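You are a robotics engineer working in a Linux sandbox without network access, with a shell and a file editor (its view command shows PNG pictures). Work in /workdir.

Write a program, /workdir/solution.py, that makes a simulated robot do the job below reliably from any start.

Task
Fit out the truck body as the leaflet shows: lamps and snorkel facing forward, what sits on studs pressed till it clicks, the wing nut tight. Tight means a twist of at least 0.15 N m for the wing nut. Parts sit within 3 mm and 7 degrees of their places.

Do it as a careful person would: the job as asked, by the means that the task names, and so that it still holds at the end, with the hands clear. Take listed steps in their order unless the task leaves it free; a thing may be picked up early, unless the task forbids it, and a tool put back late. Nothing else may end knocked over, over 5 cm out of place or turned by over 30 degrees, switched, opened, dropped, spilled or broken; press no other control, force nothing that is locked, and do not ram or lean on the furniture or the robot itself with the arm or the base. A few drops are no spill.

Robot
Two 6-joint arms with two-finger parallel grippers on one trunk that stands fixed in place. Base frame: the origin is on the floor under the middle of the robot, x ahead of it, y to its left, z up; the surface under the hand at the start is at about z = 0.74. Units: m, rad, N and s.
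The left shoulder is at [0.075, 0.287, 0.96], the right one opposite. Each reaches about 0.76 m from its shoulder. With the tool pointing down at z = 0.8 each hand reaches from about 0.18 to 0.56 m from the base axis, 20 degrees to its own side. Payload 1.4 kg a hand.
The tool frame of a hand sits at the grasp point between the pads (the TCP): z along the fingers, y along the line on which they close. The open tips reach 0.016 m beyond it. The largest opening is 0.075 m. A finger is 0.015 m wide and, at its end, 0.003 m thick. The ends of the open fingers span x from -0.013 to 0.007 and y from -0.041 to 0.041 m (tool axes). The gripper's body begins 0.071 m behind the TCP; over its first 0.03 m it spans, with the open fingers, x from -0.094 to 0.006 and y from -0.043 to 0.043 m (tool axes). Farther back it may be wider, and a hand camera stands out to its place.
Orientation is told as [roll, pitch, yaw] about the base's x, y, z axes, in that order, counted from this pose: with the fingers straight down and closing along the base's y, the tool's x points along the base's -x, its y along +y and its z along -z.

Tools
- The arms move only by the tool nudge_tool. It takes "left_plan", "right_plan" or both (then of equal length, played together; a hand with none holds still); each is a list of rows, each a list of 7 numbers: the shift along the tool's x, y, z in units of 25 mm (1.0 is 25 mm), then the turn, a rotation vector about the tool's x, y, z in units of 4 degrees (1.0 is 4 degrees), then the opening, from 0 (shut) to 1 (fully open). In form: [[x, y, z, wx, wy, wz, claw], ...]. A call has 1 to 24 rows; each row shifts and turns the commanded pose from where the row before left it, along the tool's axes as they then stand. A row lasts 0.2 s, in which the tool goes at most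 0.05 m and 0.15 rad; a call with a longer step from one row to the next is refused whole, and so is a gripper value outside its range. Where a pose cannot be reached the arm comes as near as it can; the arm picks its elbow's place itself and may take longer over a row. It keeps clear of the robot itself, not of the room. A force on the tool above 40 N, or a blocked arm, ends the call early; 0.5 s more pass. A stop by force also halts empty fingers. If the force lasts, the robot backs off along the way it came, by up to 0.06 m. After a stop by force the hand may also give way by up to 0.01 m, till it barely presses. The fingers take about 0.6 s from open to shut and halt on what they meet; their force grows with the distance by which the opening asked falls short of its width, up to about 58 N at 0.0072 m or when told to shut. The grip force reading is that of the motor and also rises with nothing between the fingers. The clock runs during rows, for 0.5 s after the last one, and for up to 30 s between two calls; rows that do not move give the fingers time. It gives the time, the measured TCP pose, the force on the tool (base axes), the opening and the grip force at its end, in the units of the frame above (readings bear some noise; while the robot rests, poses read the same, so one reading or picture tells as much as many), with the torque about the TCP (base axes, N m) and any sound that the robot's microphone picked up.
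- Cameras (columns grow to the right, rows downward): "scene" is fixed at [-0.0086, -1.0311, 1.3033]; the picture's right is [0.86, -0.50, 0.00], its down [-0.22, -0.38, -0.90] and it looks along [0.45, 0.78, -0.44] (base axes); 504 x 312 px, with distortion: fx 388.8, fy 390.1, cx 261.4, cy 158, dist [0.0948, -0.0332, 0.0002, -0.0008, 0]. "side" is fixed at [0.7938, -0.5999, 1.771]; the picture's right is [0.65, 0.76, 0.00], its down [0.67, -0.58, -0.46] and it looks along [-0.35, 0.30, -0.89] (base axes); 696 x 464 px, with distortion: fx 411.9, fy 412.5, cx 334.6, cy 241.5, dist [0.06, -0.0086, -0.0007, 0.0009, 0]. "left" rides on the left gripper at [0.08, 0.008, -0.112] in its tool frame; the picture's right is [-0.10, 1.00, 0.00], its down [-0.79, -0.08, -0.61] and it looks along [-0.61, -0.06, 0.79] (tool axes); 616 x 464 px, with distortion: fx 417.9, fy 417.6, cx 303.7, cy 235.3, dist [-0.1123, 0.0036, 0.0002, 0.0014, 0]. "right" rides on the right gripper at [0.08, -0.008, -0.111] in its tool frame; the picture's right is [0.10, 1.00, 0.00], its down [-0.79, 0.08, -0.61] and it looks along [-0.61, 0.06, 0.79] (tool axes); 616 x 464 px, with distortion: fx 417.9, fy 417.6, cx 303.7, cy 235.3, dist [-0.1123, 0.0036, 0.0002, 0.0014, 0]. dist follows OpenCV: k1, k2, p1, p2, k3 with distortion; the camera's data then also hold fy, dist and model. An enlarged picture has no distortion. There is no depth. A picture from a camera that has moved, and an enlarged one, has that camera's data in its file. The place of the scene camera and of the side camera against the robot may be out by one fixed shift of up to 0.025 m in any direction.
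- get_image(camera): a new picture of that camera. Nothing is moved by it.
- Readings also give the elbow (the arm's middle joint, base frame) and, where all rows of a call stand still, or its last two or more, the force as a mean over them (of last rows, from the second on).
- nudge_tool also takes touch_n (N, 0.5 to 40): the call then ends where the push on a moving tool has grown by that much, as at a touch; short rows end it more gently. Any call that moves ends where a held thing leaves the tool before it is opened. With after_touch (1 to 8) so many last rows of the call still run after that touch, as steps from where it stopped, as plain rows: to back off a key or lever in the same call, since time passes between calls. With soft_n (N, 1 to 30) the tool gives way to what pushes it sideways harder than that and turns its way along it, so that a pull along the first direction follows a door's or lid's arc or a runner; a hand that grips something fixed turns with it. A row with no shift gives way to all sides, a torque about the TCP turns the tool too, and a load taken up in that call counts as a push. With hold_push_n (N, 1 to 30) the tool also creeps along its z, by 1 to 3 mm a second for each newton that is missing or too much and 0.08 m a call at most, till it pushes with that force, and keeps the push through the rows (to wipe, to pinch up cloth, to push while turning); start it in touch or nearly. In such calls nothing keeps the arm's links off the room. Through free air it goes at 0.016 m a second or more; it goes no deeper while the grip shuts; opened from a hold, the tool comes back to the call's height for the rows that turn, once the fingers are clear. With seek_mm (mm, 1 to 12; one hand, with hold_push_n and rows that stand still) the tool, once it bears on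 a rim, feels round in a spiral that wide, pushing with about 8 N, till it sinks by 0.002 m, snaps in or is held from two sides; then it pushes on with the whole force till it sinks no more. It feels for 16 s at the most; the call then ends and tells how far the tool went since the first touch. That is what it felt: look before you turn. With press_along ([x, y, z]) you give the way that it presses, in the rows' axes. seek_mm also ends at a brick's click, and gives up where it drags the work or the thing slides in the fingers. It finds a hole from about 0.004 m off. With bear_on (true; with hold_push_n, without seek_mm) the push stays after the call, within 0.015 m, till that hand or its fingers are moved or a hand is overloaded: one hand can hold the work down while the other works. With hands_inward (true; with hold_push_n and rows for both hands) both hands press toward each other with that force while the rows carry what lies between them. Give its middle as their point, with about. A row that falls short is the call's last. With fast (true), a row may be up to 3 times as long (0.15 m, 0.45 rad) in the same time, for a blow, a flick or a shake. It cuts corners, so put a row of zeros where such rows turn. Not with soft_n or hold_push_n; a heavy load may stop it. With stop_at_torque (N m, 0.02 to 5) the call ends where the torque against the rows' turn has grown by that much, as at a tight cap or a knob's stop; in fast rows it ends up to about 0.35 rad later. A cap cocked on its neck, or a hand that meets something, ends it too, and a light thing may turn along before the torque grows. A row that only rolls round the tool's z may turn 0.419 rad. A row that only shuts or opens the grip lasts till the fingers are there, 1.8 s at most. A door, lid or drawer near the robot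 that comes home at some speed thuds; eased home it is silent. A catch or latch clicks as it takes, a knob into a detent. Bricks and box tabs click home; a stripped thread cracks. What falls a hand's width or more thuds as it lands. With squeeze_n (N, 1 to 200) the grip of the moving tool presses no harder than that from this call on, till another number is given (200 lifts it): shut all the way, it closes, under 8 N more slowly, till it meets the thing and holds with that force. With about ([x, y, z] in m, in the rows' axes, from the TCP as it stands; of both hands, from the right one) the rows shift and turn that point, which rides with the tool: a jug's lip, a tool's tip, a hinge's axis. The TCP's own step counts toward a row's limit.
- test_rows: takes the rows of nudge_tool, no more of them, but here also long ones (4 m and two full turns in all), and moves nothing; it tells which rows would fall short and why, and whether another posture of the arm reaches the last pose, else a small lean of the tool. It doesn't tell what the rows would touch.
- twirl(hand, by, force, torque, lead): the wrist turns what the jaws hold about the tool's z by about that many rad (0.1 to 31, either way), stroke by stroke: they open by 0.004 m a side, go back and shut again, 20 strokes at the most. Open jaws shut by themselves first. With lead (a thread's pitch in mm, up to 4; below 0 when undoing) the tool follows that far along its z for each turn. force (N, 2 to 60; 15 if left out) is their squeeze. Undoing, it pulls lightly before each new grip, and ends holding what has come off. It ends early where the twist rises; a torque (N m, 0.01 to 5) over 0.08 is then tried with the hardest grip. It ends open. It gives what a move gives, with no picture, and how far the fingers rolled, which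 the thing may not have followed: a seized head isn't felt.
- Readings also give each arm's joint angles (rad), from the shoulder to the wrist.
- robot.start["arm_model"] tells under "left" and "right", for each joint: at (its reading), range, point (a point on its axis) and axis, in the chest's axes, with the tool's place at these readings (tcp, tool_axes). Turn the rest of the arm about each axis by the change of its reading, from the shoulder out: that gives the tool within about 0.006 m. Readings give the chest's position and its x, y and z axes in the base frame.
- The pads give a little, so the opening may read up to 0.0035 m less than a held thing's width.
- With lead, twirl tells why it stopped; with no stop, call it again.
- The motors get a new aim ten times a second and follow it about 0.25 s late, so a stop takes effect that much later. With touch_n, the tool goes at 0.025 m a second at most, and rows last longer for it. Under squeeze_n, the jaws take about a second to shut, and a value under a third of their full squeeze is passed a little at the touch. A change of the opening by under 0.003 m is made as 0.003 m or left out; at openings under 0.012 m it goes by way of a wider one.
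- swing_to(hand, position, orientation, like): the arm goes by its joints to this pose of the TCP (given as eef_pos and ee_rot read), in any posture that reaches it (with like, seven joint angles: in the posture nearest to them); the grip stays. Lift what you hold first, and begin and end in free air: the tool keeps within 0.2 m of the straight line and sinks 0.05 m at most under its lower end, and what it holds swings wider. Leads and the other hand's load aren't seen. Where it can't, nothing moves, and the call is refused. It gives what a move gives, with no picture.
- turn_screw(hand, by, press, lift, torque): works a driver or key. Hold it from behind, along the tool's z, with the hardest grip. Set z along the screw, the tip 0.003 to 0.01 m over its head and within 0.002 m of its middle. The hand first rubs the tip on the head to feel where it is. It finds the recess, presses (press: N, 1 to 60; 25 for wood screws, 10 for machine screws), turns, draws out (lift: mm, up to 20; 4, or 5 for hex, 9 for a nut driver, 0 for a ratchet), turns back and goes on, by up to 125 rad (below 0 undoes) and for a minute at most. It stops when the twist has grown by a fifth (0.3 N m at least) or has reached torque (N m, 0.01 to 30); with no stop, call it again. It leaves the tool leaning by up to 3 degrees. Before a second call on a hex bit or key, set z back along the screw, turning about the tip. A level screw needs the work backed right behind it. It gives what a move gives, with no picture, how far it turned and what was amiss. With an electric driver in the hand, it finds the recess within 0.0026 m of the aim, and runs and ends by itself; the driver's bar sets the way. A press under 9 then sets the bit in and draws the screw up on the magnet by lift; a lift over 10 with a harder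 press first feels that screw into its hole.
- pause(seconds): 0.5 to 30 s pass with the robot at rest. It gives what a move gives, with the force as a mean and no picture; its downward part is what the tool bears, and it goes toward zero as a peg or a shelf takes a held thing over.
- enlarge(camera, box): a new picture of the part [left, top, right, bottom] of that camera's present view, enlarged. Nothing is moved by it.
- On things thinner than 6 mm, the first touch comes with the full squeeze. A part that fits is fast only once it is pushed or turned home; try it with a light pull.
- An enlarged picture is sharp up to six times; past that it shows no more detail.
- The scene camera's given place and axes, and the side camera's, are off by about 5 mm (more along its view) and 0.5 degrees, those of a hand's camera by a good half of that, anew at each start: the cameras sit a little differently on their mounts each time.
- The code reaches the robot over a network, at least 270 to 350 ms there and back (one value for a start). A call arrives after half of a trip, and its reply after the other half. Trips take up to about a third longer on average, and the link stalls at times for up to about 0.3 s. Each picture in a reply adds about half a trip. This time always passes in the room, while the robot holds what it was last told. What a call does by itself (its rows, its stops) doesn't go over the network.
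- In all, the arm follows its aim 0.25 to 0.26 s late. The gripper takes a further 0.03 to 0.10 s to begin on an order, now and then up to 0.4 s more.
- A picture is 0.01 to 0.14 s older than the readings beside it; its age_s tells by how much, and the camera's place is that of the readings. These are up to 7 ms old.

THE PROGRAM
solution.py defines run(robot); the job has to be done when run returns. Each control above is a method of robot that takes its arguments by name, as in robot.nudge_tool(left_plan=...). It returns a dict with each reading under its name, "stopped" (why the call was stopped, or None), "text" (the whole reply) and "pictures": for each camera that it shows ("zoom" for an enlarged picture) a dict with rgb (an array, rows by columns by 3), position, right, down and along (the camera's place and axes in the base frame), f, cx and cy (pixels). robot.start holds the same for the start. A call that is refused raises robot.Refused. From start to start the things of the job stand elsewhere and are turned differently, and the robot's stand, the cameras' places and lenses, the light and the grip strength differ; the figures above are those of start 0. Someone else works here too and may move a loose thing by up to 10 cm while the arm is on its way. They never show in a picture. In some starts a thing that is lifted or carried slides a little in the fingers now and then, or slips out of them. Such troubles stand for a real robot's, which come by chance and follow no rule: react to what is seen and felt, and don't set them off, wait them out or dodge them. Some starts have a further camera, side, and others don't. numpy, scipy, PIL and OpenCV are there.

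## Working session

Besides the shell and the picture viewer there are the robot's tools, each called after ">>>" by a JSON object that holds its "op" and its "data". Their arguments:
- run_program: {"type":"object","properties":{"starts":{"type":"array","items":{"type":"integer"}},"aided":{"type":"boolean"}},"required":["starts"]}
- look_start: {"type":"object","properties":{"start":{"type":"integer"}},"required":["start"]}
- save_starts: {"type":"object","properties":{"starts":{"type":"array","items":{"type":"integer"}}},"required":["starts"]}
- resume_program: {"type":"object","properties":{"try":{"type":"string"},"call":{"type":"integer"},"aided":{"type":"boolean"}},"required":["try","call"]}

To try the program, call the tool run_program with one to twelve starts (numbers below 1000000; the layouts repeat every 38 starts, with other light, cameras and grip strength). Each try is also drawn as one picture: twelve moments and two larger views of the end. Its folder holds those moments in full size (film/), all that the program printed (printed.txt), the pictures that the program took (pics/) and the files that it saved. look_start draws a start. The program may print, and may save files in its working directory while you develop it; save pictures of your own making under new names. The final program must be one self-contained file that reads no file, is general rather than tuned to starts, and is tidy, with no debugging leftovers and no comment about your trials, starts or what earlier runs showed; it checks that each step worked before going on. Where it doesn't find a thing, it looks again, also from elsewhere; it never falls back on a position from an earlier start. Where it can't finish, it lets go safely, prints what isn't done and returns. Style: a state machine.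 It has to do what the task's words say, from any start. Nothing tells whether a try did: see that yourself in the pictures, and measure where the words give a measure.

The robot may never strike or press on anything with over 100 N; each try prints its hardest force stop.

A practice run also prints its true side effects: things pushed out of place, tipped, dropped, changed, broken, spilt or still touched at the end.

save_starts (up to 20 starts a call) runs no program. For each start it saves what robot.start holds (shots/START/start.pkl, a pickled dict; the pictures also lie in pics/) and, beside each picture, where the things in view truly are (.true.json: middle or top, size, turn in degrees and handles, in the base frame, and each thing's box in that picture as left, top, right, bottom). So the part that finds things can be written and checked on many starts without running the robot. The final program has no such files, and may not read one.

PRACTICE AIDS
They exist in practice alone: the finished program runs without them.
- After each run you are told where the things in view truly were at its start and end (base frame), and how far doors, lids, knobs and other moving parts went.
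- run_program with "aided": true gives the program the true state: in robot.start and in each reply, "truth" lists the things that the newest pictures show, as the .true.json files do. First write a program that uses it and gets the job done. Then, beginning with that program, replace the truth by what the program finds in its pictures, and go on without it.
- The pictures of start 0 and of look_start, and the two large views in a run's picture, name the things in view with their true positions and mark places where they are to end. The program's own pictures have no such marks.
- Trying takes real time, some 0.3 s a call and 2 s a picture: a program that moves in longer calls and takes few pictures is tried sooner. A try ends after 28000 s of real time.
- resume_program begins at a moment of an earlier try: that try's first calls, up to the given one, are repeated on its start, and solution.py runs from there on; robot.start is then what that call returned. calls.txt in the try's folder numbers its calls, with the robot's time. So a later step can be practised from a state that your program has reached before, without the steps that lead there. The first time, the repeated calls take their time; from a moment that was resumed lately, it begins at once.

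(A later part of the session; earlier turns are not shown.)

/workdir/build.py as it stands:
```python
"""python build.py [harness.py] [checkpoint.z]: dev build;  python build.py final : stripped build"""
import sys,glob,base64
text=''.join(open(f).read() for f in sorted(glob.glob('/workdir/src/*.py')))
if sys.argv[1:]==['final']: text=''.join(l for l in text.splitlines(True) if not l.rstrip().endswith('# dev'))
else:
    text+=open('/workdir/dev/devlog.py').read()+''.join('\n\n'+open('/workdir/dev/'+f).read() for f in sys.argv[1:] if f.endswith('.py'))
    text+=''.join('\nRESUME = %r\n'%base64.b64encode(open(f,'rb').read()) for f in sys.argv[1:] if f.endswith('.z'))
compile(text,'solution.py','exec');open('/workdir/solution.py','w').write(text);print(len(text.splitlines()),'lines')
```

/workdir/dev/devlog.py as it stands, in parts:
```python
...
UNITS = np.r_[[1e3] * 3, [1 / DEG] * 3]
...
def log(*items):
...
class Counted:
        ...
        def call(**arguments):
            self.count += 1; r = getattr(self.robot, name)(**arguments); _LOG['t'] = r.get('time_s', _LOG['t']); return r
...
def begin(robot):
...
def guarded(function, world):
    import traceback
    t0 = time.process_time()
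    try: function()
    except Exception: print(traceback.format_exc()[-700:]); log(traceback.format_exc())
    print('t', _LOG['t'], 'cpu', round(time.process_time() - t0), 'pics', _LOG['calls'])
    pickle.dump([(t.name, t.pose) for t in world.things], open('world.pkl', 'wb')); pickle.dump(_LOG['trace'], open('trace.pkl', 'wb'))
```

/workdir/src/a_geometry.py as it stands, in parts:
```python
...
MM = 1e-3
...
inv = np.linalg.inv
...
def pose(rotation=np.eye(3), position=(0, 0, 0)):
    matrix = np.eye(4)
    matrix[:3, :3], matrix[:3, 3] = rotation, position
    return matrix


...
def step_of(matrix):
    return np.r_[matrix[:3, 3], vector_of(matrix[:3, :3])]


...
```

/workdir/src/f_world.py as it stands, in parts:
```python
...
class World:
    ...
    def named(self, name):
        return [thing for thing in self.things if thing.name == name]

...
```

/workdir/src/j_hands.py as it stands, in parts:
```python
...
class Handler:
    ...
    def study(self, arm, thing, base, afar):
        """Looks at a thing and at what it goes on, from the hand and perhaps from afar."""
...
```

```bash
cd /workdir && cat src/h_survey.py src/i_plan.py src/j_hands.py
```

```text
# ---------------------------------------------------------------- finding things

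# paints by which things are noticed: the kinds that show each, how high it lies (mm), and its least and most area (mm2)
SIGNS = {
    'orange': (('board',), 19, 900, 4500), 'green': (('case',), 20, 600, 4500), 'blue': (('water can',), 25, 200, 2600),
    'teal': (('cooler',), 15, 100, 2600), 'yellow': (('lamp',), 14, 70, 420), 'brass': (('nut',), 7, 50, 520),
    'red': (('fuel can', 'winch', 'extinguisher'), 20, 50, 2600), 'white': (('tyre', 'cooler'), 33, 700, 2600),
    'black': (('rack', 'tyre', 'snorkel'), 12, 400, 30000), 'steel': (('bull bar',), 20, 1000, 16000),
}
WORKSPACE = np.array([(0.14, -0.85), (0.86, 0.75)])
NEEDED = collections.Counter([name for name, _, _ in JOB] + ['truck', 'pallet'])
PALLET_Z = TABLE_Z + 12 * MM


def resting(solid, rotation, spot, height=TABLE_Z):
    """The pose in which a solid lies on a level top with its middle over a spot."""
    return pose(rotation, np.r_[spot[:2] - (rotation @ solid.middle)[:2], height - (solid.corners @ rotation[2]).min()])


def lying_spread(solid, place, position, yaw, tilt=0.3):
    return spread_about(place, carry(place, solid.middle), (position, position, 0.2), (tilt, tilt, yaw))


def coverage(view, scene, index):
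    """How much the pixels that a shape of a scene would cover speak for it: their mean, and their area."""
    shape, place = scene[index]
    corners = view.pixels(carry(place, shape.corners))
    low, high = corners.min(0).clip(0, view.size - 1), corners.max(0).clip(0, view.size - 1)
    pixels = low + (high - low) * (np.indices((36, 36)).reshape(2, -1).T + 0.5) / 36
    _, which, _, paint, _ = cast(scene, view.rays(pixels))
    own = which == index
    if not own.any():
        return 0.0, 0.0
    tones = tone(view.colours(pixels[own]))
    odds = (likeness(tones, paint[own]) + 0.03) / np.maximum(likeness(tones, 0), 0.1)
    return np.log(odds).mean(), own.mean() * (high - low).prod() * (carry(place, shape.middle)[2] / view.focus[0]) ** 2


def glints(view):
    """Where sharp streaks without colour lie, as polished tubes make them, filled in."""
    streaks = cv2.GaussianBlur(sum(view.sharpness), (0, 0), 2) > 1.0
    return cv2.dilate(streaks.astype(np.uint8), np.ones((7, 7), np.uint8)) > 0


class Surveyor:
    """Takes pictures and brings the world up to date with them."""

    def __init__(self, driver):
        self.driver, self.world, self.random = driver, driver.world, np.random.default_rng(0)

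    def read(self, view, things):
        """Looks for known things in a view, the biggest first, and tells which are there."""
        eye = inv(view.camera.pose @ view.offset)
        sizes = {}
        for thing in things:
            middle = carry(eye, thing.middle)
            size = thing.solid.radius / max(middle[2], 0.02)
            if middle[2] > -thing.solid.radius and view.holds(view.pixels(middle), -1.5 * size * view.focus[0]):
                sizes[thing] = size
        return {thing: self.world.see(view, thing) for thing in sorted(sizes, key=sizes.get, reverse=True)}

    def look(self, camera, things, around=None, radius=0.0):
        view = self.driver.picture(camera, around, radius)
        if view is None:
            return {}
        if camera.parent is not None and (around is None or radius > 0.06):
            self.world.see_grid(view)
        seen = self.read(view, things)
        snap(self.world, view, things)  # dev
        return seen

    def taken(self, view):
        """The pixels of a view that known things, the hands and the robot's stand account for."""
        eye = view.camera.pose @ view.offset
        scene = self.world.scene(eye) + [(KINDS['stand'].solid, inv(eye))]
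        if view.taken[0] != len(scene):
            coarse = np.stack(np.meshgrid(np.arange(1.5, view.size[0], 4), np.arange(1.5, view.size[1], 4)), -1)
            hits = (cast(scene, view.rays(coarse.reshape(-1, 2)))[1] >= 0).reshape(coarse.shape[:2]).astype(np.uint8)
            if view.camera.parent is not None:
                hits[view.rays(coarse)[..., 1] > 0.27] = 1
            view.taken = len(scene), cv2.dilate(cv2.resize(hits, tuple(view.size), interpolation=cv2.INTER_NEAREST), np.ones((9, 9), np.uint8))
        return view.taken[1]

    def spots(self, view, paint, height, least, most):
        """Places where a paint shows and nothing known accounts for it."""
        eye = view.camera.pose @ view.offset
        mask = glints(view) if paint == 'steel' else view.like(PAINT_INDEX[paint]) > np.maximum(0.25, view.like(0))
        mask = mask.astype(np.uint8)
        if paint != 'steel':
            mask = cv2.morphologyEx(mask, cv2.MORPH_OPEN, np.ones((3, 3), np.uint8))
        mask &= 1 - self.taken(view)
        _, _, sizes, centres = cv2.connectedComponentsWithStats(cv2.morphologyEx(mask, cv2.MORPH_CLOSE, np.ones((5, 5), np.uint8)))
        level = inv(eye) @ shift(Z * (TABLE_Z + height * MM))
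        points = on_plane(level, view.rays(centres[1:])) + Z * (TABLE_Z + height * MM)
        areas = sizes[1:, 4] * (norm(points - eye[:3, 3], axis=1) / view.focus[0] / MM) ** 2
        good = (areas > least) & (areas < most) & (points[:, :2] > WORKSPACE[0]).all(1) & (points[:, :2] < WORKSPACE[1]).all(1)
        return points[good][np.argsort(-areas[good])]

    def identify(self, view, names, spot, height=TABLE_Z):
        """The likeliest of some kinds near a spot: its name, its pose, and how good the likeness is; or None."""
        eye = view.camera.pose @ view.offset
        keep_case('identify', self.world, view, names=names, spot=spot, height=height)  # dev
        scene, trials, best = self.world.scene(eye) + [None], [], None
        blur = self.world.spread_between(None, view.camera)
        for name in names:
            kind = KINDS[name]
            step = (15 if kind.solid.radius > 0.04 else 22.5) * DEG
            for rest, yaw in [(rest, yaw) for rest in kind.rests
                              for yaw in np.arange(0, 2 * np.pi / (kind.folds if abs(rest[2, 2]) > 0.9 else 1) - 1e-6, step)]:
                middle = carry(resting(kind.solid, rest, spot, height), kind.solid.middle)
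                along_ray = spot + (spot - eye[:3, 3]) * (middle[2] - spot[2]) / (spot[2] - eye[2, 3])
                place = resting(kind.solid, rot_z(yaw) @ rest, along_ray, height)
                scene[-1] = (kind.solid, inv(eye) @ place)
                spread = lying_spread(kind.solid, place, 3 + (0.3 if name == 'bull bar' else 0.17) * kind.solid.radius / MM, 8, kind.wobble)
                guess, score = search(view, scene, len(scene) - 1, spread, effort=0.4)
                trials.append((score, name, guess))
        trials.sort(key=lambda trial: -trial[0])
        for name in names:
            kind = KINDS[name]
            for _, _, guess in [trial for trial in trials if trial[1] == name][:6]:
                scene[-1] = (kind.solid, guess)
                change = adjoint(inv(view.offset @ guess))
                spread = lying_spread(kind.solid, eye @ guess, 4, 6, kind.wobble) + change @ blur @ change.T
                guess = search(view, scene, len(scene) - 1, spread)[0]
                match = Match(view, scene, len(scene) - 1, spread, guess)
                scene[-1] = (kind.solid, match.place)
                likely, area = coverage(view, scene, len(scene) - 1)
                worth = likely * area + 0.01 * (match.quality - 0.35) * match.length
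                if match.length > 1.5 * kind.solid.radius and (best is None or worth > best[0]):
                    best = worth, name, eye @ match.place, match.quality, likely
        if best is None:
            return None
        _, name, place, quality, likely = best
        solid = KINDS[name].solid
        points = carry(inv(eye) @ place, solid.balls[:, :3])
        shown = (view.holds(view.pixels(points)) & (cast(scene[:-1], unit(points))[0] > norm(points, axis=1))).mean()
        room = clearance(placed(place, solid.balls), self.world.obstacles(), 0)
        log('  identify', view.camera.name, names, spot, name, 'q', quality, 'l', likely, 'shown', shown, 'room', room / MM, carry(place, solid.middle))  # dev
        _LOG['identify'] = name, place, quality, likely, shown, room  # dev
        if quality > (0.45 if name == 'truck' else 0.58) and likely > 0 and shown > (0.3 if name == 'truck' else 0.7) and room > -0.003:
            return name, place

    def enter(self, view, name, place, height=TABLE_Z):
        """Adds a thing that a view shows to the world."""
        kind = KINDS[name]
        rest = max(kind.rests, key=lambda rest: rest[2] @ place[2, :3])
        turn = place[:3, :3] @ rest.T
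        place = resting(kind.solid, rot_z(np.arctan2(turn[1, 0] - turn[0, 1], turn[0, 0] + turn[1, 1])) @ rest, carry(place, kind.solid.middle), height)
        thing = Thing(self.world, name, place, lying_spread(kind.solid, place, 2, 2, kind.wobble) if name != 'truck' else lying_spread(kind.solid, place, 30, 3, 0.03))
        self.world.see(view, thing, 0.3)
        return thing

    def find_truck(self, view):
        for spot in self.spots(view, 'tan', 85, 12000, 200000)[:2]:
            found = self.identify(view, ('truck',), spot)
            if found:
                return self.enter(view, *found)

    def find_leaflet(self, view):
        """The leaflet stands behind the truck; it is known by its dense print on white."""
        light = view.tones[..., 0]
        busy = cv2.blur(np.abs(light - cv2.blur(light, (3, 3))), (7, 7)) > 0.012
        paper = cv2.dilate(((light > PAINT_TONES[0, 0] + 0.1) & (np.abs(view.tones[..., 1:]).max(-1) < 0.05)).astype(np.uint8), np.ones((7, 7)))
        printed = (busy * paper).astype(np.float32)
        across, up = np.mgrid[-1.2:1.21:0.1, -0.14:1.15:0.08].reshape(2, -1)
        points, inside = MM * np.c_[149 * up, 212 * across, 260 * up], (np.abs(across) < 1.01) & (up > 0) & (up < 1)
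        eye, random = view.camera.pose @ view.offset, np.random.default_rng(0)
        open_to_view = 1 - self.taken(view).astype(np.float32)
        trials, scale = np.c_[self.world.named('truck')[0].middle[None, :2] + (0.22, 0), 0], np.array([0.08, 0.12, 0.12])
        for _ in range(7):
            trials = (trials[:, None] + scale * random.normal(size=(len(trials), 1500 // len(trials), 3))).reshape(-1, 3)
            places = poses(turns(2, trials[:, 2]), np.c_[trials[:, :2], np.full(len(trials), TABLE_Z)])
            pixels = view.pixels(placed(inv(eye) @ places, np.c_[points, 0 * up])[..., :3]).astype(np.float32)
            votes = cv2.remap((printed - 0.45) * open_to_view, pixels, None, cv2.INTER_NEAREST)
            scores = votes @ np.where(inside, 1, -0.6) / inside.sum() - 0.1 * trials[:, 2] ** 2
            trials, scale = trials[np.argsort(-scores)[:15]], 0.6 * scale
        log('  leaflet', trials[0], scores.max())  # dev
        if scores.max() > 0.15:
            place = places[scores.argmax()]
            return Thing(self.world, 'leaflet', place, lying_spread(KINDS['leaflet'].solid, place, 8, 2, 0.03))

    def missing(self):
        return [name for name, count in NEEDED.items() if len(self.world.named(name)) < count]

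    def discover(self, view):
        """Looks closely at each spot in a view that may be a missing thing."""
        if 'truck' in self.missing() and not self.find_truck(view):
            return
        for paint, (names, *limits) in SIGNS.items():
            tried = []
            while set(names) & set(self.missing()) and len(tried) < 5:
                spots = [spot for spot in self.spots(view, paint, *limits) if all(norm(spot - old) > 0.012 for old in tried)]
                if not spots:
                    break
                tried.append(spots[0])
                wanted = [name for name in names if name in self.missing()]
                close = self.driver.picture(view.camera, spots[0], 0.015 + 1.3 * max(KINDS[name].solid.radius for name in wanted))
                height = PALLET_Z if paint == 'orange' else TABLE_Z
                found = self.identify(close, names, spots[0], height)
                if found and found[0] in wanted:
                    self.enter(close, *found, height)
                snap(self.world, close)  # dev
        boards = self.world.named('board')
        if 'pallet' in self.missing() and len(boards) == 2:
            place = pose(boards[0].pose[:3, :3], np.r_[(boards[0].middle + boards[1].middle)[:2] / 2, TABLE_Z])
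            self.world.see(view, Thing(self.world, 'pallet', place, lying_spread(KINDS['pallet'].solid, place, 4, 2, 0.03)))

    def sights(self, arm, postures, points):
        """For each posture, how well the hand's camera would show each of some points, 0 to 1."""
        camera = self.world.cameras[arm.hand]
        eyes = arm.tool(postures) @ camera.local
        local = (points - eyes[:, None, :3, 3]) @ eyes[:, :3, :3]
        pixels, distance = camera.pixels(local), norm(local, axis=-1)
        shown = (local[..., 2] > 0.05) & ((pixels > 45) & (pixels < camera.size - 45)).all(-1)
        hand = [(PALM, inv(camera.local))] + [(shape, inv(camera.local) @ shift(side * Y * (arm.width / 2 - 0.004))) for shape, side in zip(FINGERS, SIDES)]
        shown[shown] = (cast(hand, unit(local[shown]))[1] < 0) & (cast(hand, unit(local[shown]) + 0.07 * Y)[1] < 0)
        rows, columns = np.nonzero(shown)
        rising = unit(eyes[rows, :3, 3] - points[columns])
        ray = points[columns, None] + rising[:, None] * np.arange(0.012, 0.25, 0.025)[:, None]
        big = [(thing.solid, thing.pose) for thing in self.world.things if thing.name in ('truck', 'leaflet')]
        shown[rows, columns] = (clearance(np.concatenate([ray, 0 * ray[..., :1]], -1), big, 0, 0.005) > 0.004) & (rising[:, 2] > 0.5)
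        return shown * np.clip(0.45 / distance, 0, 1)

    def vantage(self, arm, points, weights):
        """A posture high over the table from which the hand's camera shows the most of some points, and how well it does."""
        swivel, out, height, lean, roll = self.random.uniform((-1.3, 0.12, 0.96, -0.6, -1.5), (1.3, 0.55, 1.12, 0.35, 1.5), (260, 5)).T
        spots = SHOULDERS[arm.hand] * (1, 1, 0) + np.c_[out * np.cos(swivel), out * np.sin(swivel), height]
        postures, margins = arm.posture(poses(turns(2, swivel) @ turns(1, lean) @ DOWN @ turns(2, roll), spots))
        postures = postures[(margins > 0.08) & (np.abs(spots[:, 1]) < 0.7) & (spots[:, 1] * SHOULDERS[arm.hand][1] > -0.02)]
        postures = postures[self.driver.room(arm, postures, hand_balls(OPEN), self.world.obstacles(arm), False) > 0.039]
        sights = self.sights(arm, postures, points)
        best = (sights @ weights / (3 + norm(postures - arm.q, axis=1))).argmax()
        return postures[best], sights[best]

    def scan(self, points, weights, most):
        """Takes the hands' cameras round to show some points till nothing is missing."""
        for _ in range(most):
            if not self.missing() or weights.max() < 0.1:
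                return
            options = [(arm, *self.vantage(arm, points, weights)) for arm in self.world.arms.values() if arm.held is None]
            arm, posture, sight = max(options, key=lambda option: option[2] @ weights)
            log('scan', arm.hand, posture, sight @ weights, weights.sum(), self.missing())  # dev
            weights = weights * (1 - 0.85 * sight)
            try:
                self.driver.travel(arm, posture)
            except Trouble as trouble:
                log('  trouble', trouble)  # dev
                continue
            self.take_in(self.driver.picture(self.world.cameras[arm.hand]))
            if 'truck' in self.missing() or not self.world.named('leaflet'):
                self.overview()

    def take_in(self, view):
        if view.camera.parent is not None:
            self.world.see_grid(view)
        self.read(view, self.world.things)
        self.discover(view)
        snap(self.world, view)  # dev

    def overview(self):
        """Looks for the truck and the leaflet with the fixed cameras."""
        for camera in self.world.cameras.values():
            if camera.parent is None:
                view = self.driver.picture(camera)
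                if self.world.named('truck'):
                    self.world.see(view, self.world.named('truck')[0])
                if (self.world.named('truck') or self.find_truck(view)) and not self.world.named('leaflet'):
                    self.find_leaflet(view)
                snap(self.world, view)  # dev

    def survey(self):
        self.overview()
        for hand in HANDS:
            view = self.driver.picture(self.world.cameras[hand])
            self.world.see_fingers(view)
            self.take_in(view)
        cells = np.mgrid[0.19:0.8:0.05, -0.75:0.6:0.05, TABLE_Z + 0.01:1:1].reshape(3, -1).T
        self.scan(cells, np.exp(-0.5 * (((cells[:, :2] - (0.38, -0.1)) / (0.25, 0.5)) ** 2).sum(1)), 24)


# ---------------------------------------------------------------- choosing hands, grasps and ways round

BACK_OFF = 0.04


def lean(tools):
    return np.arccos(np.clip(-tools[..., 2, 2], -1, 1))


def strain(arm, tools, rise):
    """What it costs an arm to work at each of some tool poses: infinite where it cannot get there, back off and rise."""
    costs = np.full(len(tools), np.inf)
    near = np.flatnonzero(backward(arm.hand, tools)[1] > -0.12)
    if len(near):
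        at = tools[near]
        postures, margins = arm.posture(np.stack([at, at @ shift(-BACK_OFF * Z), shift(rise * Z) @ at], 1))
        margins = (margins + (0, 0.03, 0.03)).min(1)
        smooth = np.abs(postures - postures[:, :1]).max((1, 2)) < 0.6
        costs[near] = np.where((margins > 0.06) & smooth, np.clip(1.3 - margins / 0.2, 0, None), np.inf)
    return costs


def tightness(kind, place, obstacles, which):
    """What it costs to squeeze in between other things for some of a kind's grasps."""
    balls = placed(place, kind.sweeps[which]) * (1, 1, 1, 1.15)
    room = clearance(balls, obstacles, TABLE_Z + 0.2 * MM, 0.003)
    return np.where(room > 0.6 * MM, 1 - room / 0.003, np.inf)


class Planner:
    def __init__(self, world):
        self.world, self.arms, self.random = world, list(world.arms.values()), np.random.default_rng(0)

    def efforts(self, kind, place, obstacles, seated=False, wanted=True):
        """For each arm and grasp, what it costs to take or leave a thing at a pose."""
        tools = place @ kind.tools
        rise = 0.02 + seated * kind.entry * MM
        costs = np.full((len(self.arms), len(tools)), np.inf)
        for row, arm, which in zip(costs, self.arms, wanted & np.tile(lean(tools) < 80 * DEG, (len(self.arms), 1))):
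            row[which] = strain(arm, tools[which], rise)
        which = np.flatnonzero(np.isfinite(costs).any(0))
        if len(which):
            costs[:, which] += tightness(kind, place, obstacles, which) + (lean(tools[which]) / ((42 if seated else 70) * DEG)) ** 2
            for row, arm in zip(costs, self.arms):
                which = np.flatnonzero(np.isfinite(row))
                row[which] += np.where(clearance(link_balls(arm.hand, backward(arm.hand, tools[which])[0]), obstacles[:-1]) > 0.012, 0, np.inf)
        return costs

    def direct(self, thing, places):
        """The best arm and grasp to take a thing to one of some seats, that seat's number, and the cost."""
        kind, obstacles = thing.kind, self.world.obstacles(thing)
        taking = self.efforts(kind, thing.pose, obstacles) + [grasp.cost for grasp in kind.grasps]
        totals = np.array([taking + self.efforts(kind, place, obstacles, True, np.isfinite(taking)) for place in places])
        seat, arm, grasp = np.unravel_index(totals.argmin(), totals.shape)
        return self.arms[arm], kind.grasps[grasp], seat, totals.min()


# ---------------------------------------------------------------- taking, leaving and fitting things

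class Handler:
    def __init__(self, surveyor):
        self.surveyor, self.driver, self.world = surveyor, surveyor.driver, surveyor.world

    def go(self, arm, tool):
        posture, margin = arm.posture(tool)
        if margin < 0:
            raise Trouble(f'the {arm.hand} arm cannot reach there')
        self.driver.travel(arm, posture)

    def watch(self, arm, things, around=None, radius=0.0):
        return self.surveyor.look(self.world.cameras[arm.hand], things, around, radius)

    def opening_for(self, thing, grasp):
        """As wide as the neighbours allow."""
        obstacles = self.world.obstacles()
        widers = np.array([6, 9, 13, 18, 24]) * MM
        rooms = clearance(placed(thing.pose, np.array([grasp.sweep(wider) for wider in widers])), obstacles, 0)
        return np.clip(grasp.width + widers[(rooms + 0.05 * widers).argmax()], 0.013, OPEN)

    def pick(self, arm, thing, grasp):
        def goal(back):
            return thing.pose @ grasp.tool @ shift(-back * Z)
        log('PICK', thing.name, arm.hand, grasp.pinch, 'lean', lean(goal(0)) / DEG)  # dev
        self.driver.grip(arm, self.opening_for(thing, grasp))
        self.go(arm, goal(BACK_OFF))
        self.watch(arm, self.world.things)
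        if not self.watch(arm, [thing], thing.middle, 1.5 * thing.solid.radius).get(thing):
            raise Trouble(f'the {thing.name} is not where it was')
        for back, within in ((0.017, 1.2 * MM), (0, 0.7 * MM)):
            self.driver.glide(arm, goal(back))
            self.watch(arm, [thing], thing.middle, 1.5 * thing.solid.radius)
            self.driver.settle(arm, goal(back), [carry(arm.pose, 0.012 * Z)], within, tilt=0.02)
        self.driver.grip(arm, 0)
        log('  shut', arm.width / MM, 'of', grasp.width / MM, self.driver.reply[arm.hand + '_finger_force'], step_of(inv(goal(0)) @ arm.pose) * UNITS)  # dev
        if not -4.5 * MM < arm.width - grasp.width < 3 * MM:
            raise Trouble(f'the fingers missed the {thing.name}')
        self.world.hand_over(thing, arm)
        arm.held = thing
        about = adjoint(inv(thing.local) @ shift(carry(thing.local, np.multiply(grasp.pinch.point, MM))))
        self.world.doubt(thing, about @ spread_of((0.3, 3, 0.3), (3, 1.5, 3)) @ about.T)
        self.world.fuse(arm, thing, inv(grasp.tool), inv(about @ spread_of((100, 0.3, 100), (3, 90, 3)) @ about.T))
        self.driver.glide(arm, shift(0.02 * Z) @ arm.pose)
        if not self.watch(arm, [thing], thing.middle, 1.3 * thing.solid.radius).get(thing):
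            raise Trouble(f'the {thing.name} did not come along')
        log('  in hand', step_of(thing.local @ grasp.tool) * UNITS, np.sqrt(np.diag(self.world.spread_between(arm, thing))) * UNITS)  # dev

    def release(self, arm, parent, wider=6 * MM):
        thing, arm.held = arm.held, None
        self.world.hand_over(thing, parent)
        self.driver.grip(arm, max(arm.width + 2 * MM + wider, 0.013))
        self.world.doubt(thing, spread_of(1, 1.5))
        self.driver.glide(arm, arm.pose @ shift(-BACK_OFF * Z))

    def goal(self, arm, base, seat, height):
        """Where the tool belongs for the held thing to be at some height over its seat."""
        return base.pose @ shift(height * Z) @ seat @ inv(arm.held.local)

    def pegs(self, thing):
        return carry(thing.pose, MM * np.array([(x, y, 0) for x, y in thing.kind.pegs]))

    def study(self, arm, thing, base, afar):
        """Looks at a thing and at what it goes on, from the hand and perhaps from afar."""
        things = [one for one in self.world.things if one is thing or one.rides_on(self.world.named('truck')[0])]
        middle = carry(thing.pose, thing.solid.middle * (1, 1, 0.5))
        seen = self.watch(arm, things, middle, max(1.3 * thing.solid.radius, 0.04))
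        for camera in self.world.cameras.values():
            if afar and camera.parent is None:
                self.surveyor.look(camera, things, middle, 1.3 * thing.solid.radius)
        return seen

    def align(self, arm, base, seat, height):
        thing = arm.held
        for attempt in range(4):
            self.study(arm, thing, base, attempt == 0)
            goal = self.goal(arm, base, seat, height)
            miss = norm(yardstick(arm.pose, self.pegs(thing), 0.3) @ step_of(inv(arm.pose) @ goal))
            log('  align', miss / MM, step_of(inv(base.pose @ seat) @ thing.pose) * UNITS, np.sqrt(np.diag(self.world.spread_between(base, thing))) * UNITS)  # dev
            if miss < 0.45 * MM:
                return
            self.driver.settle(arm, goal, self.pegs(thing), 0.3 * MM, 0.3)
```

```bash
cd /workdir && cat dev/devlog.py dev/e6.py dev/e7.py dev/lib.py dev/sh.py dev/chk.py dev/t7.py dev/util.py; cat layouts.py
```

```text
# ---- development aids
import pickle, time
UNITS = np.r_[[1e3] * 3, [1 / DEG] * 3]
_LOG = {'file': None, 'trace': [], 't': 0.0, 'calls': 0}


def log(*items):
    def fmt(v):
        if isinstance(v, (float, np.floating)): return f'{v:.2f}'
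        if isinstance(v, np.ndarray): return '[' + ' '.join(f'{x:.2f}' if abs(x) < 100 else f'{x:.0f}' for x in v.ravel()) + ']'
        return str(v)
    if _LOG['file'] is None: _LOG['file'] = open('log.txt', 'w', buffering=1)
    print(f"{_LOG['t']:6.1f}", *map(fmt, items), file=_LOG['file'])


def trace(driver, control, arguments):
    r = driver.reply; _LOG['t'] = r['time_s']
    _LOG['trace'].append({'control': control, 't': r['time_s'], 'hand': arguments.get('hand') or ('left' if 'left_plan' in arguments else 'right'),
                          **{h: (a.q.copy(), a.aim.copy(), a.ways.copy(), a.force.copy(), a.width) for h, a in driver.world.arms.items()}})
    known = ('time_s', 'left', 'right', 'chest', 'stops so far')
    extra = [l for l in r['text'].split('\n') if not l.startswith(known)]
    if extra or r['stopped']: log('  !!', control, r['stopped'], extra)


def snap(world, view, things=None, name=None):
    if not _LOG.get('snap', True): return
    scene = world.scene(view.camera.pose @ view.offset)
    im = (255 * (view.rgb.clip(0, 255) / 255) ** .7).astype(np.uint8)
    for k, t in enumerate(world.things):
        if things is None or t in things:
            for u in Outline(view, scene, k, 300).pixels: im[int(round(u[1])), int(round(u[0]))] = (255, 0, 255) if t.parent in world.arms.values() else (0, 255, 0)
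    if name is None:
        _LOG['calls'] += 1; name = f"v{_LOG['calls']:03d}_{int(_LOG['t'])}_{view.camera.name}.jpg"; log('   ->', name)
    if name: cv2.imwrite(name, im[..., ::-1], [1, 92])
    return im


import io, zlib, base64, os


class _P(pickle.Pickler):
    def persistent_id(self, o):
        if isinstance(o, type) and globals().get(o.__name__) is o: return ('class', o.__name__)
        if isinstance(o, Kind): return ('kind', next(n for n, k in KINDS.items() if k is o))
        if isinstance(o, Solid): return ('solid', next(n for n, k in KINDS.items() if k.__dict__.get('solid') is o))


class _U(pickle.Unpickler):
    def persistent_load(self, p):
        return globals()[p[1]] if p[0] == 'class' else KINDS[p[1]] if p[0] == 'kind' else KINDS[p[1]].solid


def _rebuild(cls):


def freeze(o):
    f = io.BytesIO(); _P(f, 4).dump(o); return zlib.compress(f.getvalue(), 1)


def thaw(b):
    return _U(io.BytesIO(zlib.decompress(b))).load()


def keep_case(tag, world, view=None, **info):
    if not _LOG.get('cases', True): return
    _LOG['case'] = _LOG.get('case', 0) + 1
    v = view and (view.camera.name, {**view.picture, 'rgb': cv2.imencode('.jpg', np.ascontiguousarray(view.picture['rgb']), [1, 97])[1]})
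    open(f"c{_LOG['case']:03d}_{tag}.z", 'wb').write(freeze((world, v, info)))
    log('   case', _LOG['case'])


def load_case(path):
    world, v, info = thaw(open(path, 'rb').read())
    view = v and world.cameras[v[0]].view({**v[1], 'rgb': cv2.imdecode(v[1]['rgb'], 1)})
    return world, view, info


class Counted:
    """The robot, with its calls counted."""
    def __init__(self, robot): self.robot, self.start, self.Refused, self.count = robot, robot.start, robot.Refused, 0
    def __getattr__(self, name):
        def call(**arguments):
            self.count += 1; r = getattr(self.robot, name)(**arguments); _LOG['t'] = r.get('time_s', _LOG['t']); return r
        return call


def checkpoint(driver, tag, extra=None):
    n = getattr(driver.robot, 'count', 0)
    open(f'k{n:04d}_{tag.replace(" ", "")}.z', 'wb').write(freeze((driver.world, n, extra))); log('== checkpoint', n, tag)


def begin(robot):
    robot = Counted(robot); extra = None
    if 'RESUME' in globals():
        world, robot.count, extra = thaw(base64.b64decode(RESUME))
    else: world = World(robot.start)
    driver = Driver(robot, world); surveyor = Surveyor(driver)
    return world, driver, surveyor, extra


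def guarded(function, world):
    import traceback
    t0 = time.process_time()
    try: function()
    except Exception: print(traceback.format_exc()[-700:]); log(traceback.format_exc())
    print('t', _LOG['t'], 'cpu', round(time.process_time() - t0), 'pics', _LOG['calls'])
    pickle.dump([(t.name, t.pose) for t in world.things], open('world.pkl', 'wb')); pickle.dump(_LOG['trace'], open('trace.pkl', 'wb'))
def trial(H, P, thing, base, at, forces=(5, 10, 15, 20, 25, 30)):
    W, D = H.world, H.driver
    seats = shift(np.multiply(at, MM)) @ thing.kind.twins
    arm, grasp, k, cost = P.direct(thing, base.pose @ seats); seat = seats[k]; entry = thing.kind.entry * MM
    if not np.isfinite(cost): log('no direct', thing.name); return
    H.pick(arm, thing, grasp)
    H.go(arm, H.goal(arm, base, seat, entry + 0.02))
    H.watch(arm, W.things); H.study(arm, thing, base, True)
    D.glide(arm, H.goal(arm, base, seat, entry + 0.003))
    H.align(arm, base, seat, entry + 0.002)
    checkpoint(D, thing.name + 'aligned', (seat, arm.hand))
    state = lambda tag: log('  ' + tag, step_of(inv(base.pose @ seat) @ thing.pose) * UNITS, 'F', arm.force, arm.width / MM)
    for h in np.arange(entry, -0.001, -0.002 if entry < 0.01 else -0.004):
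        D.settle(arm, H.goal(arm, base, seat, h), H.pegs(thing), 0.4 * MM, 0.5, tries=2); state(f'down {h / MM:.0f}')
    H.study(arm, thing, base, True); state('seen')
    if thing.kind.clicks:
        rest = arm.aim
        for f in forces:
            D.play(arm, [rest + D.offsets(arm, -f * Z, H.pegs(thing).mean(0))] * 4); state(f'push {f}')
            if 'click' in D.reply['text']: break
        H.study(arm, thing, base, False); state('seen')
        D.play(arm, np.linspace(arm.aim, rest, 4)); state('eased')
    H.release(arm, base); thing.done = True
    H.study(arm, thing, base, True); state('left')
    checkpoint(D, thing.name + 'done')


def run(robot):
    W, D, S, extra = begin(robot); H = Handler(S); P = Planner(W)
    def go():
        if not W.things: S.survey(); checkpoint(D, 'survey')
        truck = W.named('truck')[0]
        trial(H, P, W.named('cooler')[0], truck, JOB[13][2])
        trial(H, P, W.named('water can')[0], truck, JOB[11][2])
        trial(H, P, W.named('extinguisher')[0], truck, JOB[14][2])
        trial(H, P, W.named('rack')[0], truck, JOB[0][2])
    guarded(go, W)
def run(robot):
    W, D, S, extra = begin(robot); H = Handler(S); out = []; rng = np.random.default_rng(0)
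    def go():
        arm = W.arms['right']
        D.glide(arm, shift((-0.06, -0.06, 0.08)) @ arm.pose)
        base = arm.q + np.array([0, -.008, .012, -.01, .018, 0])
        def rec(mode):
            r = D.reply
            out.append((mode, arm.aim.copy(), arm.q.copy(), np.delete(r['right_joint angles'], 2), np.array(r['right_eef_pos']), np.array(r['right_ee_rot']), arm.force))
        end = base + FRICTION; start = end - 2 * FRICTION - 0.025
        for mode, (n, still, options) in enumerate([(3, 1, {}), (3, 0, {}), (3, 6, {}), (10, 1, {}), (3, 1, {'touch_n': 40}), (2, 1, {'fast': True})]):
            for k in range(12):
                D.play(arm, [start] * 2 + [start + (end - start) * s for s in np.arange(1, n + 1) / n] + [end] * still, **options); rec(mode)
        for k in range(12):
            D.play(arm, [start] * 2)
            T = forward('right', end); arm.aim = end
            D.call('swing_to', hand='right', position=T[:3, 3].tolist(), orientation=Rotation.from_matrix(T[:3, :3] @ DOWN).as_euler('xyz').tolist()); rec(6)
    guarded(go, W); pickle.dump(out, open('out.pkl', 'wb'))
import glob,sys,pickle,types,time
sys.path.insert(0,'/workdir/dev')
def source(upto='z'):
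    return ''.join(open(f).read() for f in sorted(glob.glob('/workdir/src/*.py')) if f.split('/')[-1][0]<=upto)
for _f in sorted(glob.glob('/workdir/src/*.py')): exec(compile(open(_f).read(),_f,'exec'))
exec(open('/workdir/dev/devlog.py').read())
from util import *
np.set_printoptions(precision=2,suppress=True,linewidth=200)
def overlay(view,scene,idx=None,s=1,gamma=.7):
    im=(255*(view.rgb.clip(0,255)/255)**gamma).astype(np.uint8)
    if s!=1: im=cv2.resize(im,None,fx=s,fy=s,interpolation=cv2.INTER_CUBIC)
    for k in (range(len(scene)) if idx is None else idx):
        o=Outline(view,scene,k,most=500)
        for u in (o.pixels+.5)*s-.5: im[int(round(u[1])),int(round(u[0]))]=(0,255,0) if k%2==0 else (255,0,255)
    return im
LOG=_LOG
"""sh.py folder first last [cols] [w]: sheet of snaps"""
import sys,glob;sys.path.insert(0,'/workdir/dev')
from util import *
d=sys.argv[1];fs=sorted(glob.glob(d+'/v*.jpg'));num=lambda f:int(f.split('/')[-1][1:].split('_')[0])
want=[]
for p in sys.argv[2].split(','):
    a,_,b=p.partition('-');want+=range(int(a),int(b or a)+1)
fs=[f for k in want for f in fs if num(f)==k]
sheet([cv2.imread(f)[...,::-1] for f in fs],'/workdir/tmp/a.png',int(sys.argv[3]) if sys.argv[3:] else 5,[f.split('/')[-1][1:-4] for f in fs],w=int(sys.argv[4]) if sys.argv[4:] else 380)
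"""chk.py run-folder... : compare world.pkl with the layout's truth"""
from lib import *
sys.path.insert(0,'/workdir')
from layouts import truth
NM={'truck body':'truck','fuel can':'fuel can','water can':'water can','model extinguisher':'extinguisher','spare tyre':'tyre','roof rack':'rack','spot lamp':'lamp','recovery board':'board','cargo case':'case','snorkel':'snorkel','winch':'winch','bull bar':'bull bar'}
for d in sys.argv[1:]:
    i=int(d.rstrip('/').split('start')[-1])%38;W=pickle.load(open(d+'/world.pkl','rb'));out=[]
    for t in truth(i):
        n=NM[t['name']];c=[(carry(p,KINDS[n].solid.middle)-t['centre'],p) for m,p in W if m==n]
        if not c: out.append(n+' NONE');continue
        e,p=min(c,key=lambda c:norm(c[0]));ax=1 if abs(p[2,0])>.7 else 0
        yaw=np.arctan2(p[1,ax],p[0,ax])/DEG-90*ax;f=360/KINDS[n].folds
        out.append(f"{n[:5]} {e[0]*1e3:.0f},{e[1]*1e3:.0f},{(yaw-t['yaw']+f/2)%f-f/2:.0f}")
    print(d,' | '.join(out))
from lib import *
import os;os.chdir('/workdir/tmp')
def world_of(d):
    W=load_case(sorted(glob.glob('/workdir/'+d+'/c*.z'))[-1])[0]
    P=pickle.load(open('/workdir/'+d+'/world.pkl','rb'))
    for n,p in P[len(W.things):]: Thing(W,n,p,spread_of(1,1))
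    return W
if __name__=='__main__':
  for n,k in KINDS.items():
    if k.pinches: t0=time.time();print(n,len(k.grasps),k.sweeps.shape,round(time.time()-t0,1),end='; ')
  for d in sys.argv[1:]:
    W=world_of(d);P=Planner(W);tr=W.named('truck')[0];print('\n',d)
    for n,b,at in JOB:
        c=[t for t in W.named(n) if not t.done]
        if not c: continue
        t=c[0];base=W.named(b)[0];t0=time.time();places=base.pose@shift(np.multiply(at,MM))@t.kind.twins
        arm,g,k,cost=P.direct(t,places)
        print(f'{n} {arm.hand} {cost:.1f} lean {lean(t.pose@g.tool)/DEG:.0f}/{lean(places[k]@g.tool)/DEG:.0f} {time.time()-t0:.1f}s',end=' | ')
        t.done=True;t.local=places[k]
import numpy as np,cv2
def sheet(ims,out,cols,labels=None,w=None,gamma=1.0):
    if w: ims=[cv2.resize(i,(w,int(i.shape[0]*w/i.shape[1])),interpolation=cv2.INTER_AREA if i.shape[1]>w else cv2.INTER_CUBIC) for i in ims]
    W=max(i.shape[1] for i in ims);H=max(i.shape[0] for i in ims);M=np.zeros((H*((len(ims)+cols-1)//cols),W*cols,3),np.uint8)
    for k,i in enumerate(ims):
        if gamma!=1: i=(255*(i/255.)**gamma).astype(np.uint8)
        y,x=k//cols*H,k%cols*W;M[y:y+i.shape[0],x:x+i.shape[1]]=i
        cv2.putText(M,str(labels[k] if labels else k),(x+3,y+14),0,0.45,(255,0,255),1,cv2.LINE_AA)
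    cv2.imwrite(out,M[...,::-1])
def plot(series,xl,yl,title='',size=(330,260),lines=False):
    W,H=size;im=np.full((H,W,3),255,np.uint8);cols=[(200,0,0),(0,0,220),(0,150,0),(220,130,0),(150,0,150),(0,160,160),(90,90,90),(0,0,0)]
    P=lambda x,y:(int((x-xl[0])/(xl[1]-xl[0])*W),int(H-(y-yl[0])/(yl[1]-yl[0])*H))
    for ax,l in enumerate((xl,yl)):
        st=10**np.floor(np.log10((l[1]-l[0])/2));st*=2 if (l[1]-l[0])/st>12 else 1
        for t in np.arange(np.ceil(l[0]/st),l[1]/st)*st:
            a,b=(P(t,yl[0]),P(t,yl[1])) if ax==0 else (P(xl[0],t),P(xl[1],t));cv2.line(im,a,b,(150,)*3 if abs(t)<1e-9 else (228,)*3,1);cv2.putText(im,f'{t:g}',(a[0]+1,a[1]-2),0,.3,(0,0,0),1)
    for k,(x,y) in enumerate(series):
        pts=[P(a,b) for a,b in zip(x,y) if np.isfinite(a+b)]
        for p in pts: cv2.circle(im,p,2 if not lines else 1,cols[k%8],-1)
        if lines: cv2.polylines(im,[np.array(pts)],False,cols[k%8],1,cv2.LINE_AA)
    cv2.putText(im,title,(40,14),0,.42,(0,0,0),1,cv2.LINE_AA);return im
import json,glob,numpy as np,pickle,cv2
def truth(i):
    th={}
    for f in sorted(glob.glob(f'/workdir/shots/{i}/pics/*.true.json')):
        for t in json.load(open(f))['things']:
            k=(t['name'],tuple(t['centre']))
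            if k not in th: th[k]=t
    return list(th.values())
if __name__=='__main__':
    S=200;W,H=270,180
    M=np.full((H*7,W*6,3),255,np.uint8)
    col={'truck body':(100,180,210),'fuel can':(0,0,200),'water can':(200,0,0),'model extinguisher':(200,0,200),'spare tyre':(0,0,0),'roof rack':(60,60,60),'spot lamp':(0,190,190),'recovery board':(0,120,255),'cargo case':(0,130,0),'snorkel':(0,0,0),'winch':(0,0,255),'bull bar':(150,150,150)}
    for i in range(38):
        ox,oy=i%6*W,i//6*H
        P=lambda p:(int(ox+W/2-p[1]*S),int(oy+H-5-p[0]*S))
        cv2.rectangle(M,(ox,oy),(ox+W,oy+H),(0,0,0),1)
        cv2.putText(M,str(i),(ox+3,oy+15),0,0.5,(0,0,0),1)
        for y in(.3,-.3): cv2.circle(M,P((.06,y)),4,(0,0,0),-1)
        for t in truth(i):
            c=np.array(t['centre'][:2]);a=np.radians(t['yaw']);s=t['size']
            sx,sy=(s[0],s[1]) if t['tilt']<45 else (s[2],s[1])
            u=np.array([np.cos(a),np.sin(a)]);v=np.array([-u[1],u[0]])
            pts=np.array([P(c+u*sx/2*p+v*sy/2*q) for p,q in((1,1),(1,-1),(-1,-1),(-1,1))])
            cv2.polylines(M,[pts],True,col[t['name']],1,cv2.LINE_AA)
            if t['name'] in('truck body','roof rack'): cv2.line(M,P(c),P(c+u*sx/2),col[t['name']],1)
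    cv2.imwrite('tmp/a.png',M)
    import collections
    d=collections.defaultdict(list)
    for i in range(38):
        for t in truth(i): d[t['name']].append(t['centre']+[t['yaw'],t['tilt']]+t['size'])
    for k,v in d.items():
        v=np.array(v);print(k,len(v),v.min(0),v.max(0),sorted(set(v[:,4])))
```

View /workdir/start0/pics/000_side.png

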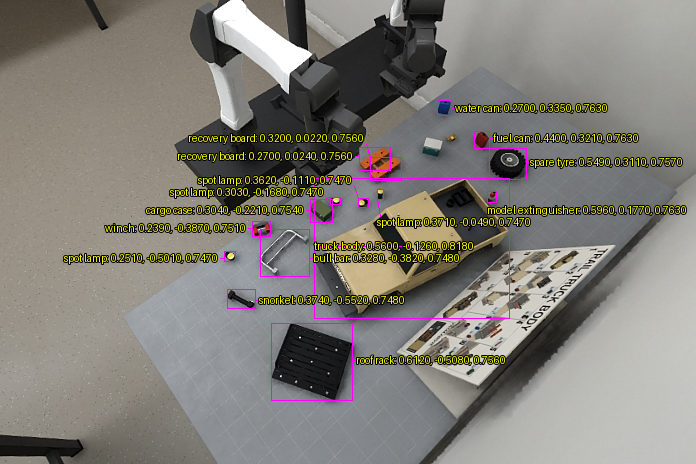

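```bash
cd /workdir && cat > dev/e8.py <<'EOF'
def run(robot):
    W, D, S, extra = begin(robot); H = Handler(S)
    def go():
        seat, hand = extra; arm = W.arms[hand]; thing = arm.held; base = W.named('truck')[0]
        state = lambda tag: log('  ' + tag, step_of(inv(base.pose @ seat) @ thing.pose) * UNITS, 'F', arm.force, arm.width / MM)
        state('start')
        down = (-Z @ arm.pose[:3, :3]).tolist()
        for force in (12, 20, 30):
            r = D.call('nudge_tool', **{hand + '_plan': [[0] * 7] * 8}, hold_push_n=force, seek_mm=4, press_along=down)
            log(r['text']); state(f'seek {force}')
            H.study(arm, thing, base, True); state('seen')
            if 'click' in r['text']: break
    guarded(go, W)
EOF
python build.py e8.py runs/018_start14/k0133_cooleraligned.z
```

```text
2056 lines
```

>>> {"op": "resume_program", "data": {"try": "018_start14", "call": 133}}

```text
start 14: the program ran to its end; ended at 382 s after 12 calls; force stops 0; side effects: cool box is still touched; picture: runs/022_start14/film.png
truly, at the start (base frame, m): truck body middle [0.467, -0.247, 0.818], turned -87.0 degrees; fuel can middle [0.628, 0.021, 0.763], turned 53.0 degrees; water can middle [0.315, -0.161, 0.763], turned -80.0 degrees; model extinguisher middle [0.545, 0.228, 0.763], turned 74.0 degrees; spare tyre middle [0.313, 0.284, 0.757], turned 80.0 degrees; roof rack middle [0.546, -0.646, 0.756], turned -160.0 degrees; spot lamp middle [0.253, -0.17, 0.747], turned 170.0 degrees; spot lamp middle [0.263, -0.276, 0.747], turned -32.0 degrees; spot lamp middle [0.289, -0.427, 0.747], turned -64.0 degrees; spot lamp middle [0.296, -0.593, 0.747], turned 5.0 degrees; recovery board middle [0.272, -0.079, 0.756], turned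 -83.0 degrees; recovery board middle [0.322, -0.072, 0.756], turned -83.0 degrees; cargo case middle [0.309, -0.222, 0.754], turned -171.0 degrees; snorkel middle [0.31, -0.683, 0.748], turned 10.0 degrees; winch middle [0.617, -0.305, 0.751], turned -77.0 degrees; bull bar middle [0.382, -0.65, 0.748], turned -170.0 degrees
truly, at the end (base frame, m): truck body middle [0.467, -0.247, 0.818], turned -87.0 degrees; fuel can middle [0.628, 0.021, 0.763], turned 53.0 degrees; water can middle [0.315, -0.161, 0.763], turned -80.0 degrees; spare tyre middle [0.313, 0.284, 0.757], turned 80.0 degrees; roof rack middle [0.546, -0.646, 0.756], turned -160.0 degrees; spot lamp middle [0.253, -0.17, 0.747], turned 170.0 degrees; spot lamp middle [0.263, -0.276, 0.747], turned -32.0 degrees; spot lamp middle [0.289, -0.427, 0.747], turned -64.0 degrees; spot lamp middle [0.296, -0.593, 0.747], turned 5.0 degrees; recovery board middle [0.272, -0.079, 0.756], turned -83.0 degrees; recovery board middle [0.322, -0.072, 0.756], turned -83.0 degrees; cargo case middle [0.309, -0.222, 0.754], turned -171.0 degrees; snorkel middle [0.31, -0.683, 0.748], turned 10.0 degrees; winch middle [0.617, -0.305, 0.751], turned -77.0 degrees; bull bar middle [0.382, -0.65, 0.748], turned -170.0 degrees; cool box middle [0.413, -0.143, 0.831], turned -87.0 degrees
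t 380.1 cpu 2 pics 9
```

```bash
cd /workdir && cat runs/022_start14/log.txt | grep -v "   see\|   grid" | cut -c1-420 | head -70; rm -f tmp/a.png; python dev/sh.py runs/022_start14 1-9 3 400
```

```text
   0.0   start [-0.19 -0.12 8.50 -1.21 0.26 0.23] F [1.90 -1.60 -0.30] 50.20
 342.4   !! nudge_tool None ['the left tool went since the first touch: [-0.0001, 0.0002, 0.0014]']
 342.4 time_s: 342.4
left_eef_pos: [0.4047, -0.1446, 0.8505]
left_ee_rot: [0.094, -0.647, -1.506]
left_ft_force: [-3.5, 7.4, 8.0]
left_mean force: [0.76, 0.42, 8.34]
left_moment: [0.07, 0.21, -0.07]
left_width: 0.05
left_finger_force: 51.2
left_joint angles: [0.864, 0.836, 0.0, 1.243, 0.468, 1.283, -0.522]
left_elbow: [0.2001, 0.136, 1.137]
right_eef_pos: [0.2328, -0.5258, 1.0992]
right_ee_rot: [-0.016, -0.576, -0.897]
right_ft_force: [0.1, -0.9, -0.7]
right_mean force: [0.42, -0.08, -0.17]
right_moment: [0.08, 0.04, -0.02]
right_width: 0.0751
right_finger_force: 0.0
right_joint angles: [-0.911, -0.222, 0.0, 1.593, 1.194, 1.58, -0.012]
right_elbow: [0.0372, -0.27, 1.218]
left joints allow a turn about the tool's z of: [1.571, -2.618]
the left tool went since the first touch: [-0.0001, 0.0002, 0.0014]
chest position: [-0.0, 0.0001, 0.9599]
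chest axes: [[1.0, 0.0, 0.0001], [0.0, 1.0, -0.0001], [-0.0001, 0.0001, 1.0]]
 342.4    -> v001_342_left.jpg
 342.4    -> v002_342_scene.jpg
 342.4    -> v003_342_side.jpg
 361.2   !! nudge_tool None ['the left tool went since the first touch: [-0.0007, 0.0, 0.0003]']
 361.2 time_s: 361.2
left_eef_pos: [0.4057, -0.1431, 0.8508]
left_ee_rot: [0.115, -0.67, -1.531]
left_ft_force: [-4.5, 4.9, 7.3]
left_mean force: [-1.18, 3.0, 9.8]
left_moment: [-0.01, 0.14, -0.02]
left_width: 0.05
left_finger_force: 50.8
left_joint angles: [0.86, 0.813, 0.0, 1.295, 0.415, 1.274, -0.534]
left_elbow: [0.1981, 0.1401, 1.1419]
right_eef_pos: [0.2327, -0.526, 1.1]
right_ee_rot: [-0.017, -0.578, -0.895]
right_ft_force: [-0.8, -0.9, 0.0]
right_mean force: [0.38, -0.08, -0.07]
right_moment: [0.06, 0.01, -0.02]
right_width: 0.0751
right_finger_force: 0.1
right_joint angles: [-0.911, -0.222, 0.0, 1.592, 1.192, 1.58, -0.012]
right_elbow: [0.0372, -0.27, 1.218]
left joints allow a turn about the tool's z of: [1.396, -2.618]
the left tool went since the first touch: [-0.0007, 0.0, 0.0003]
chest position: [-0.0, 0.0001, 0.9599]
chest axes: [[1.0, 0.0, 0.0001], [0.0, 1.0, -0.0001], [-0.0001, 0.0001, 1.0]]
 361.2    -> v004_361_left.jpg
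 361.2    -> v005_361_scene.jpg
 361.2    -> v006_361_side.jpg
 380.1   !! nudge_tool None ['the left tool went since the first touch: [-0.0003, 0.0001, 0.0001]']
 380.1 time_s: 380.1
left_eef_pos: [0.4036, -0.1442, 0.851]
left_ee_rot: [0.12, -0.679, -1.527]
left_ft_force: [-3.5, 5.8, 7.6]
left_mean force: [-1.25, 2.59, 9.75]
left_moment: [-0.02, 0.17, -0.03]
left_width: 0.05
left_finger_force: 50.9
left_joint angles: [0.864, 0.803, 0.0, 1.318, 0.391, 1.278, -0.525]
left_elbow: [0.1959, 0.14, 1.1431]
right_eef_pos: [0.2327, -0.5262, 1.1004]
right_ee_rot: [-0.018, -0.581, -0.895]
right_ft_force: [0.2, 0.4, 0.8]
right_mean force: [0.35, -0.09, 0.08]
```

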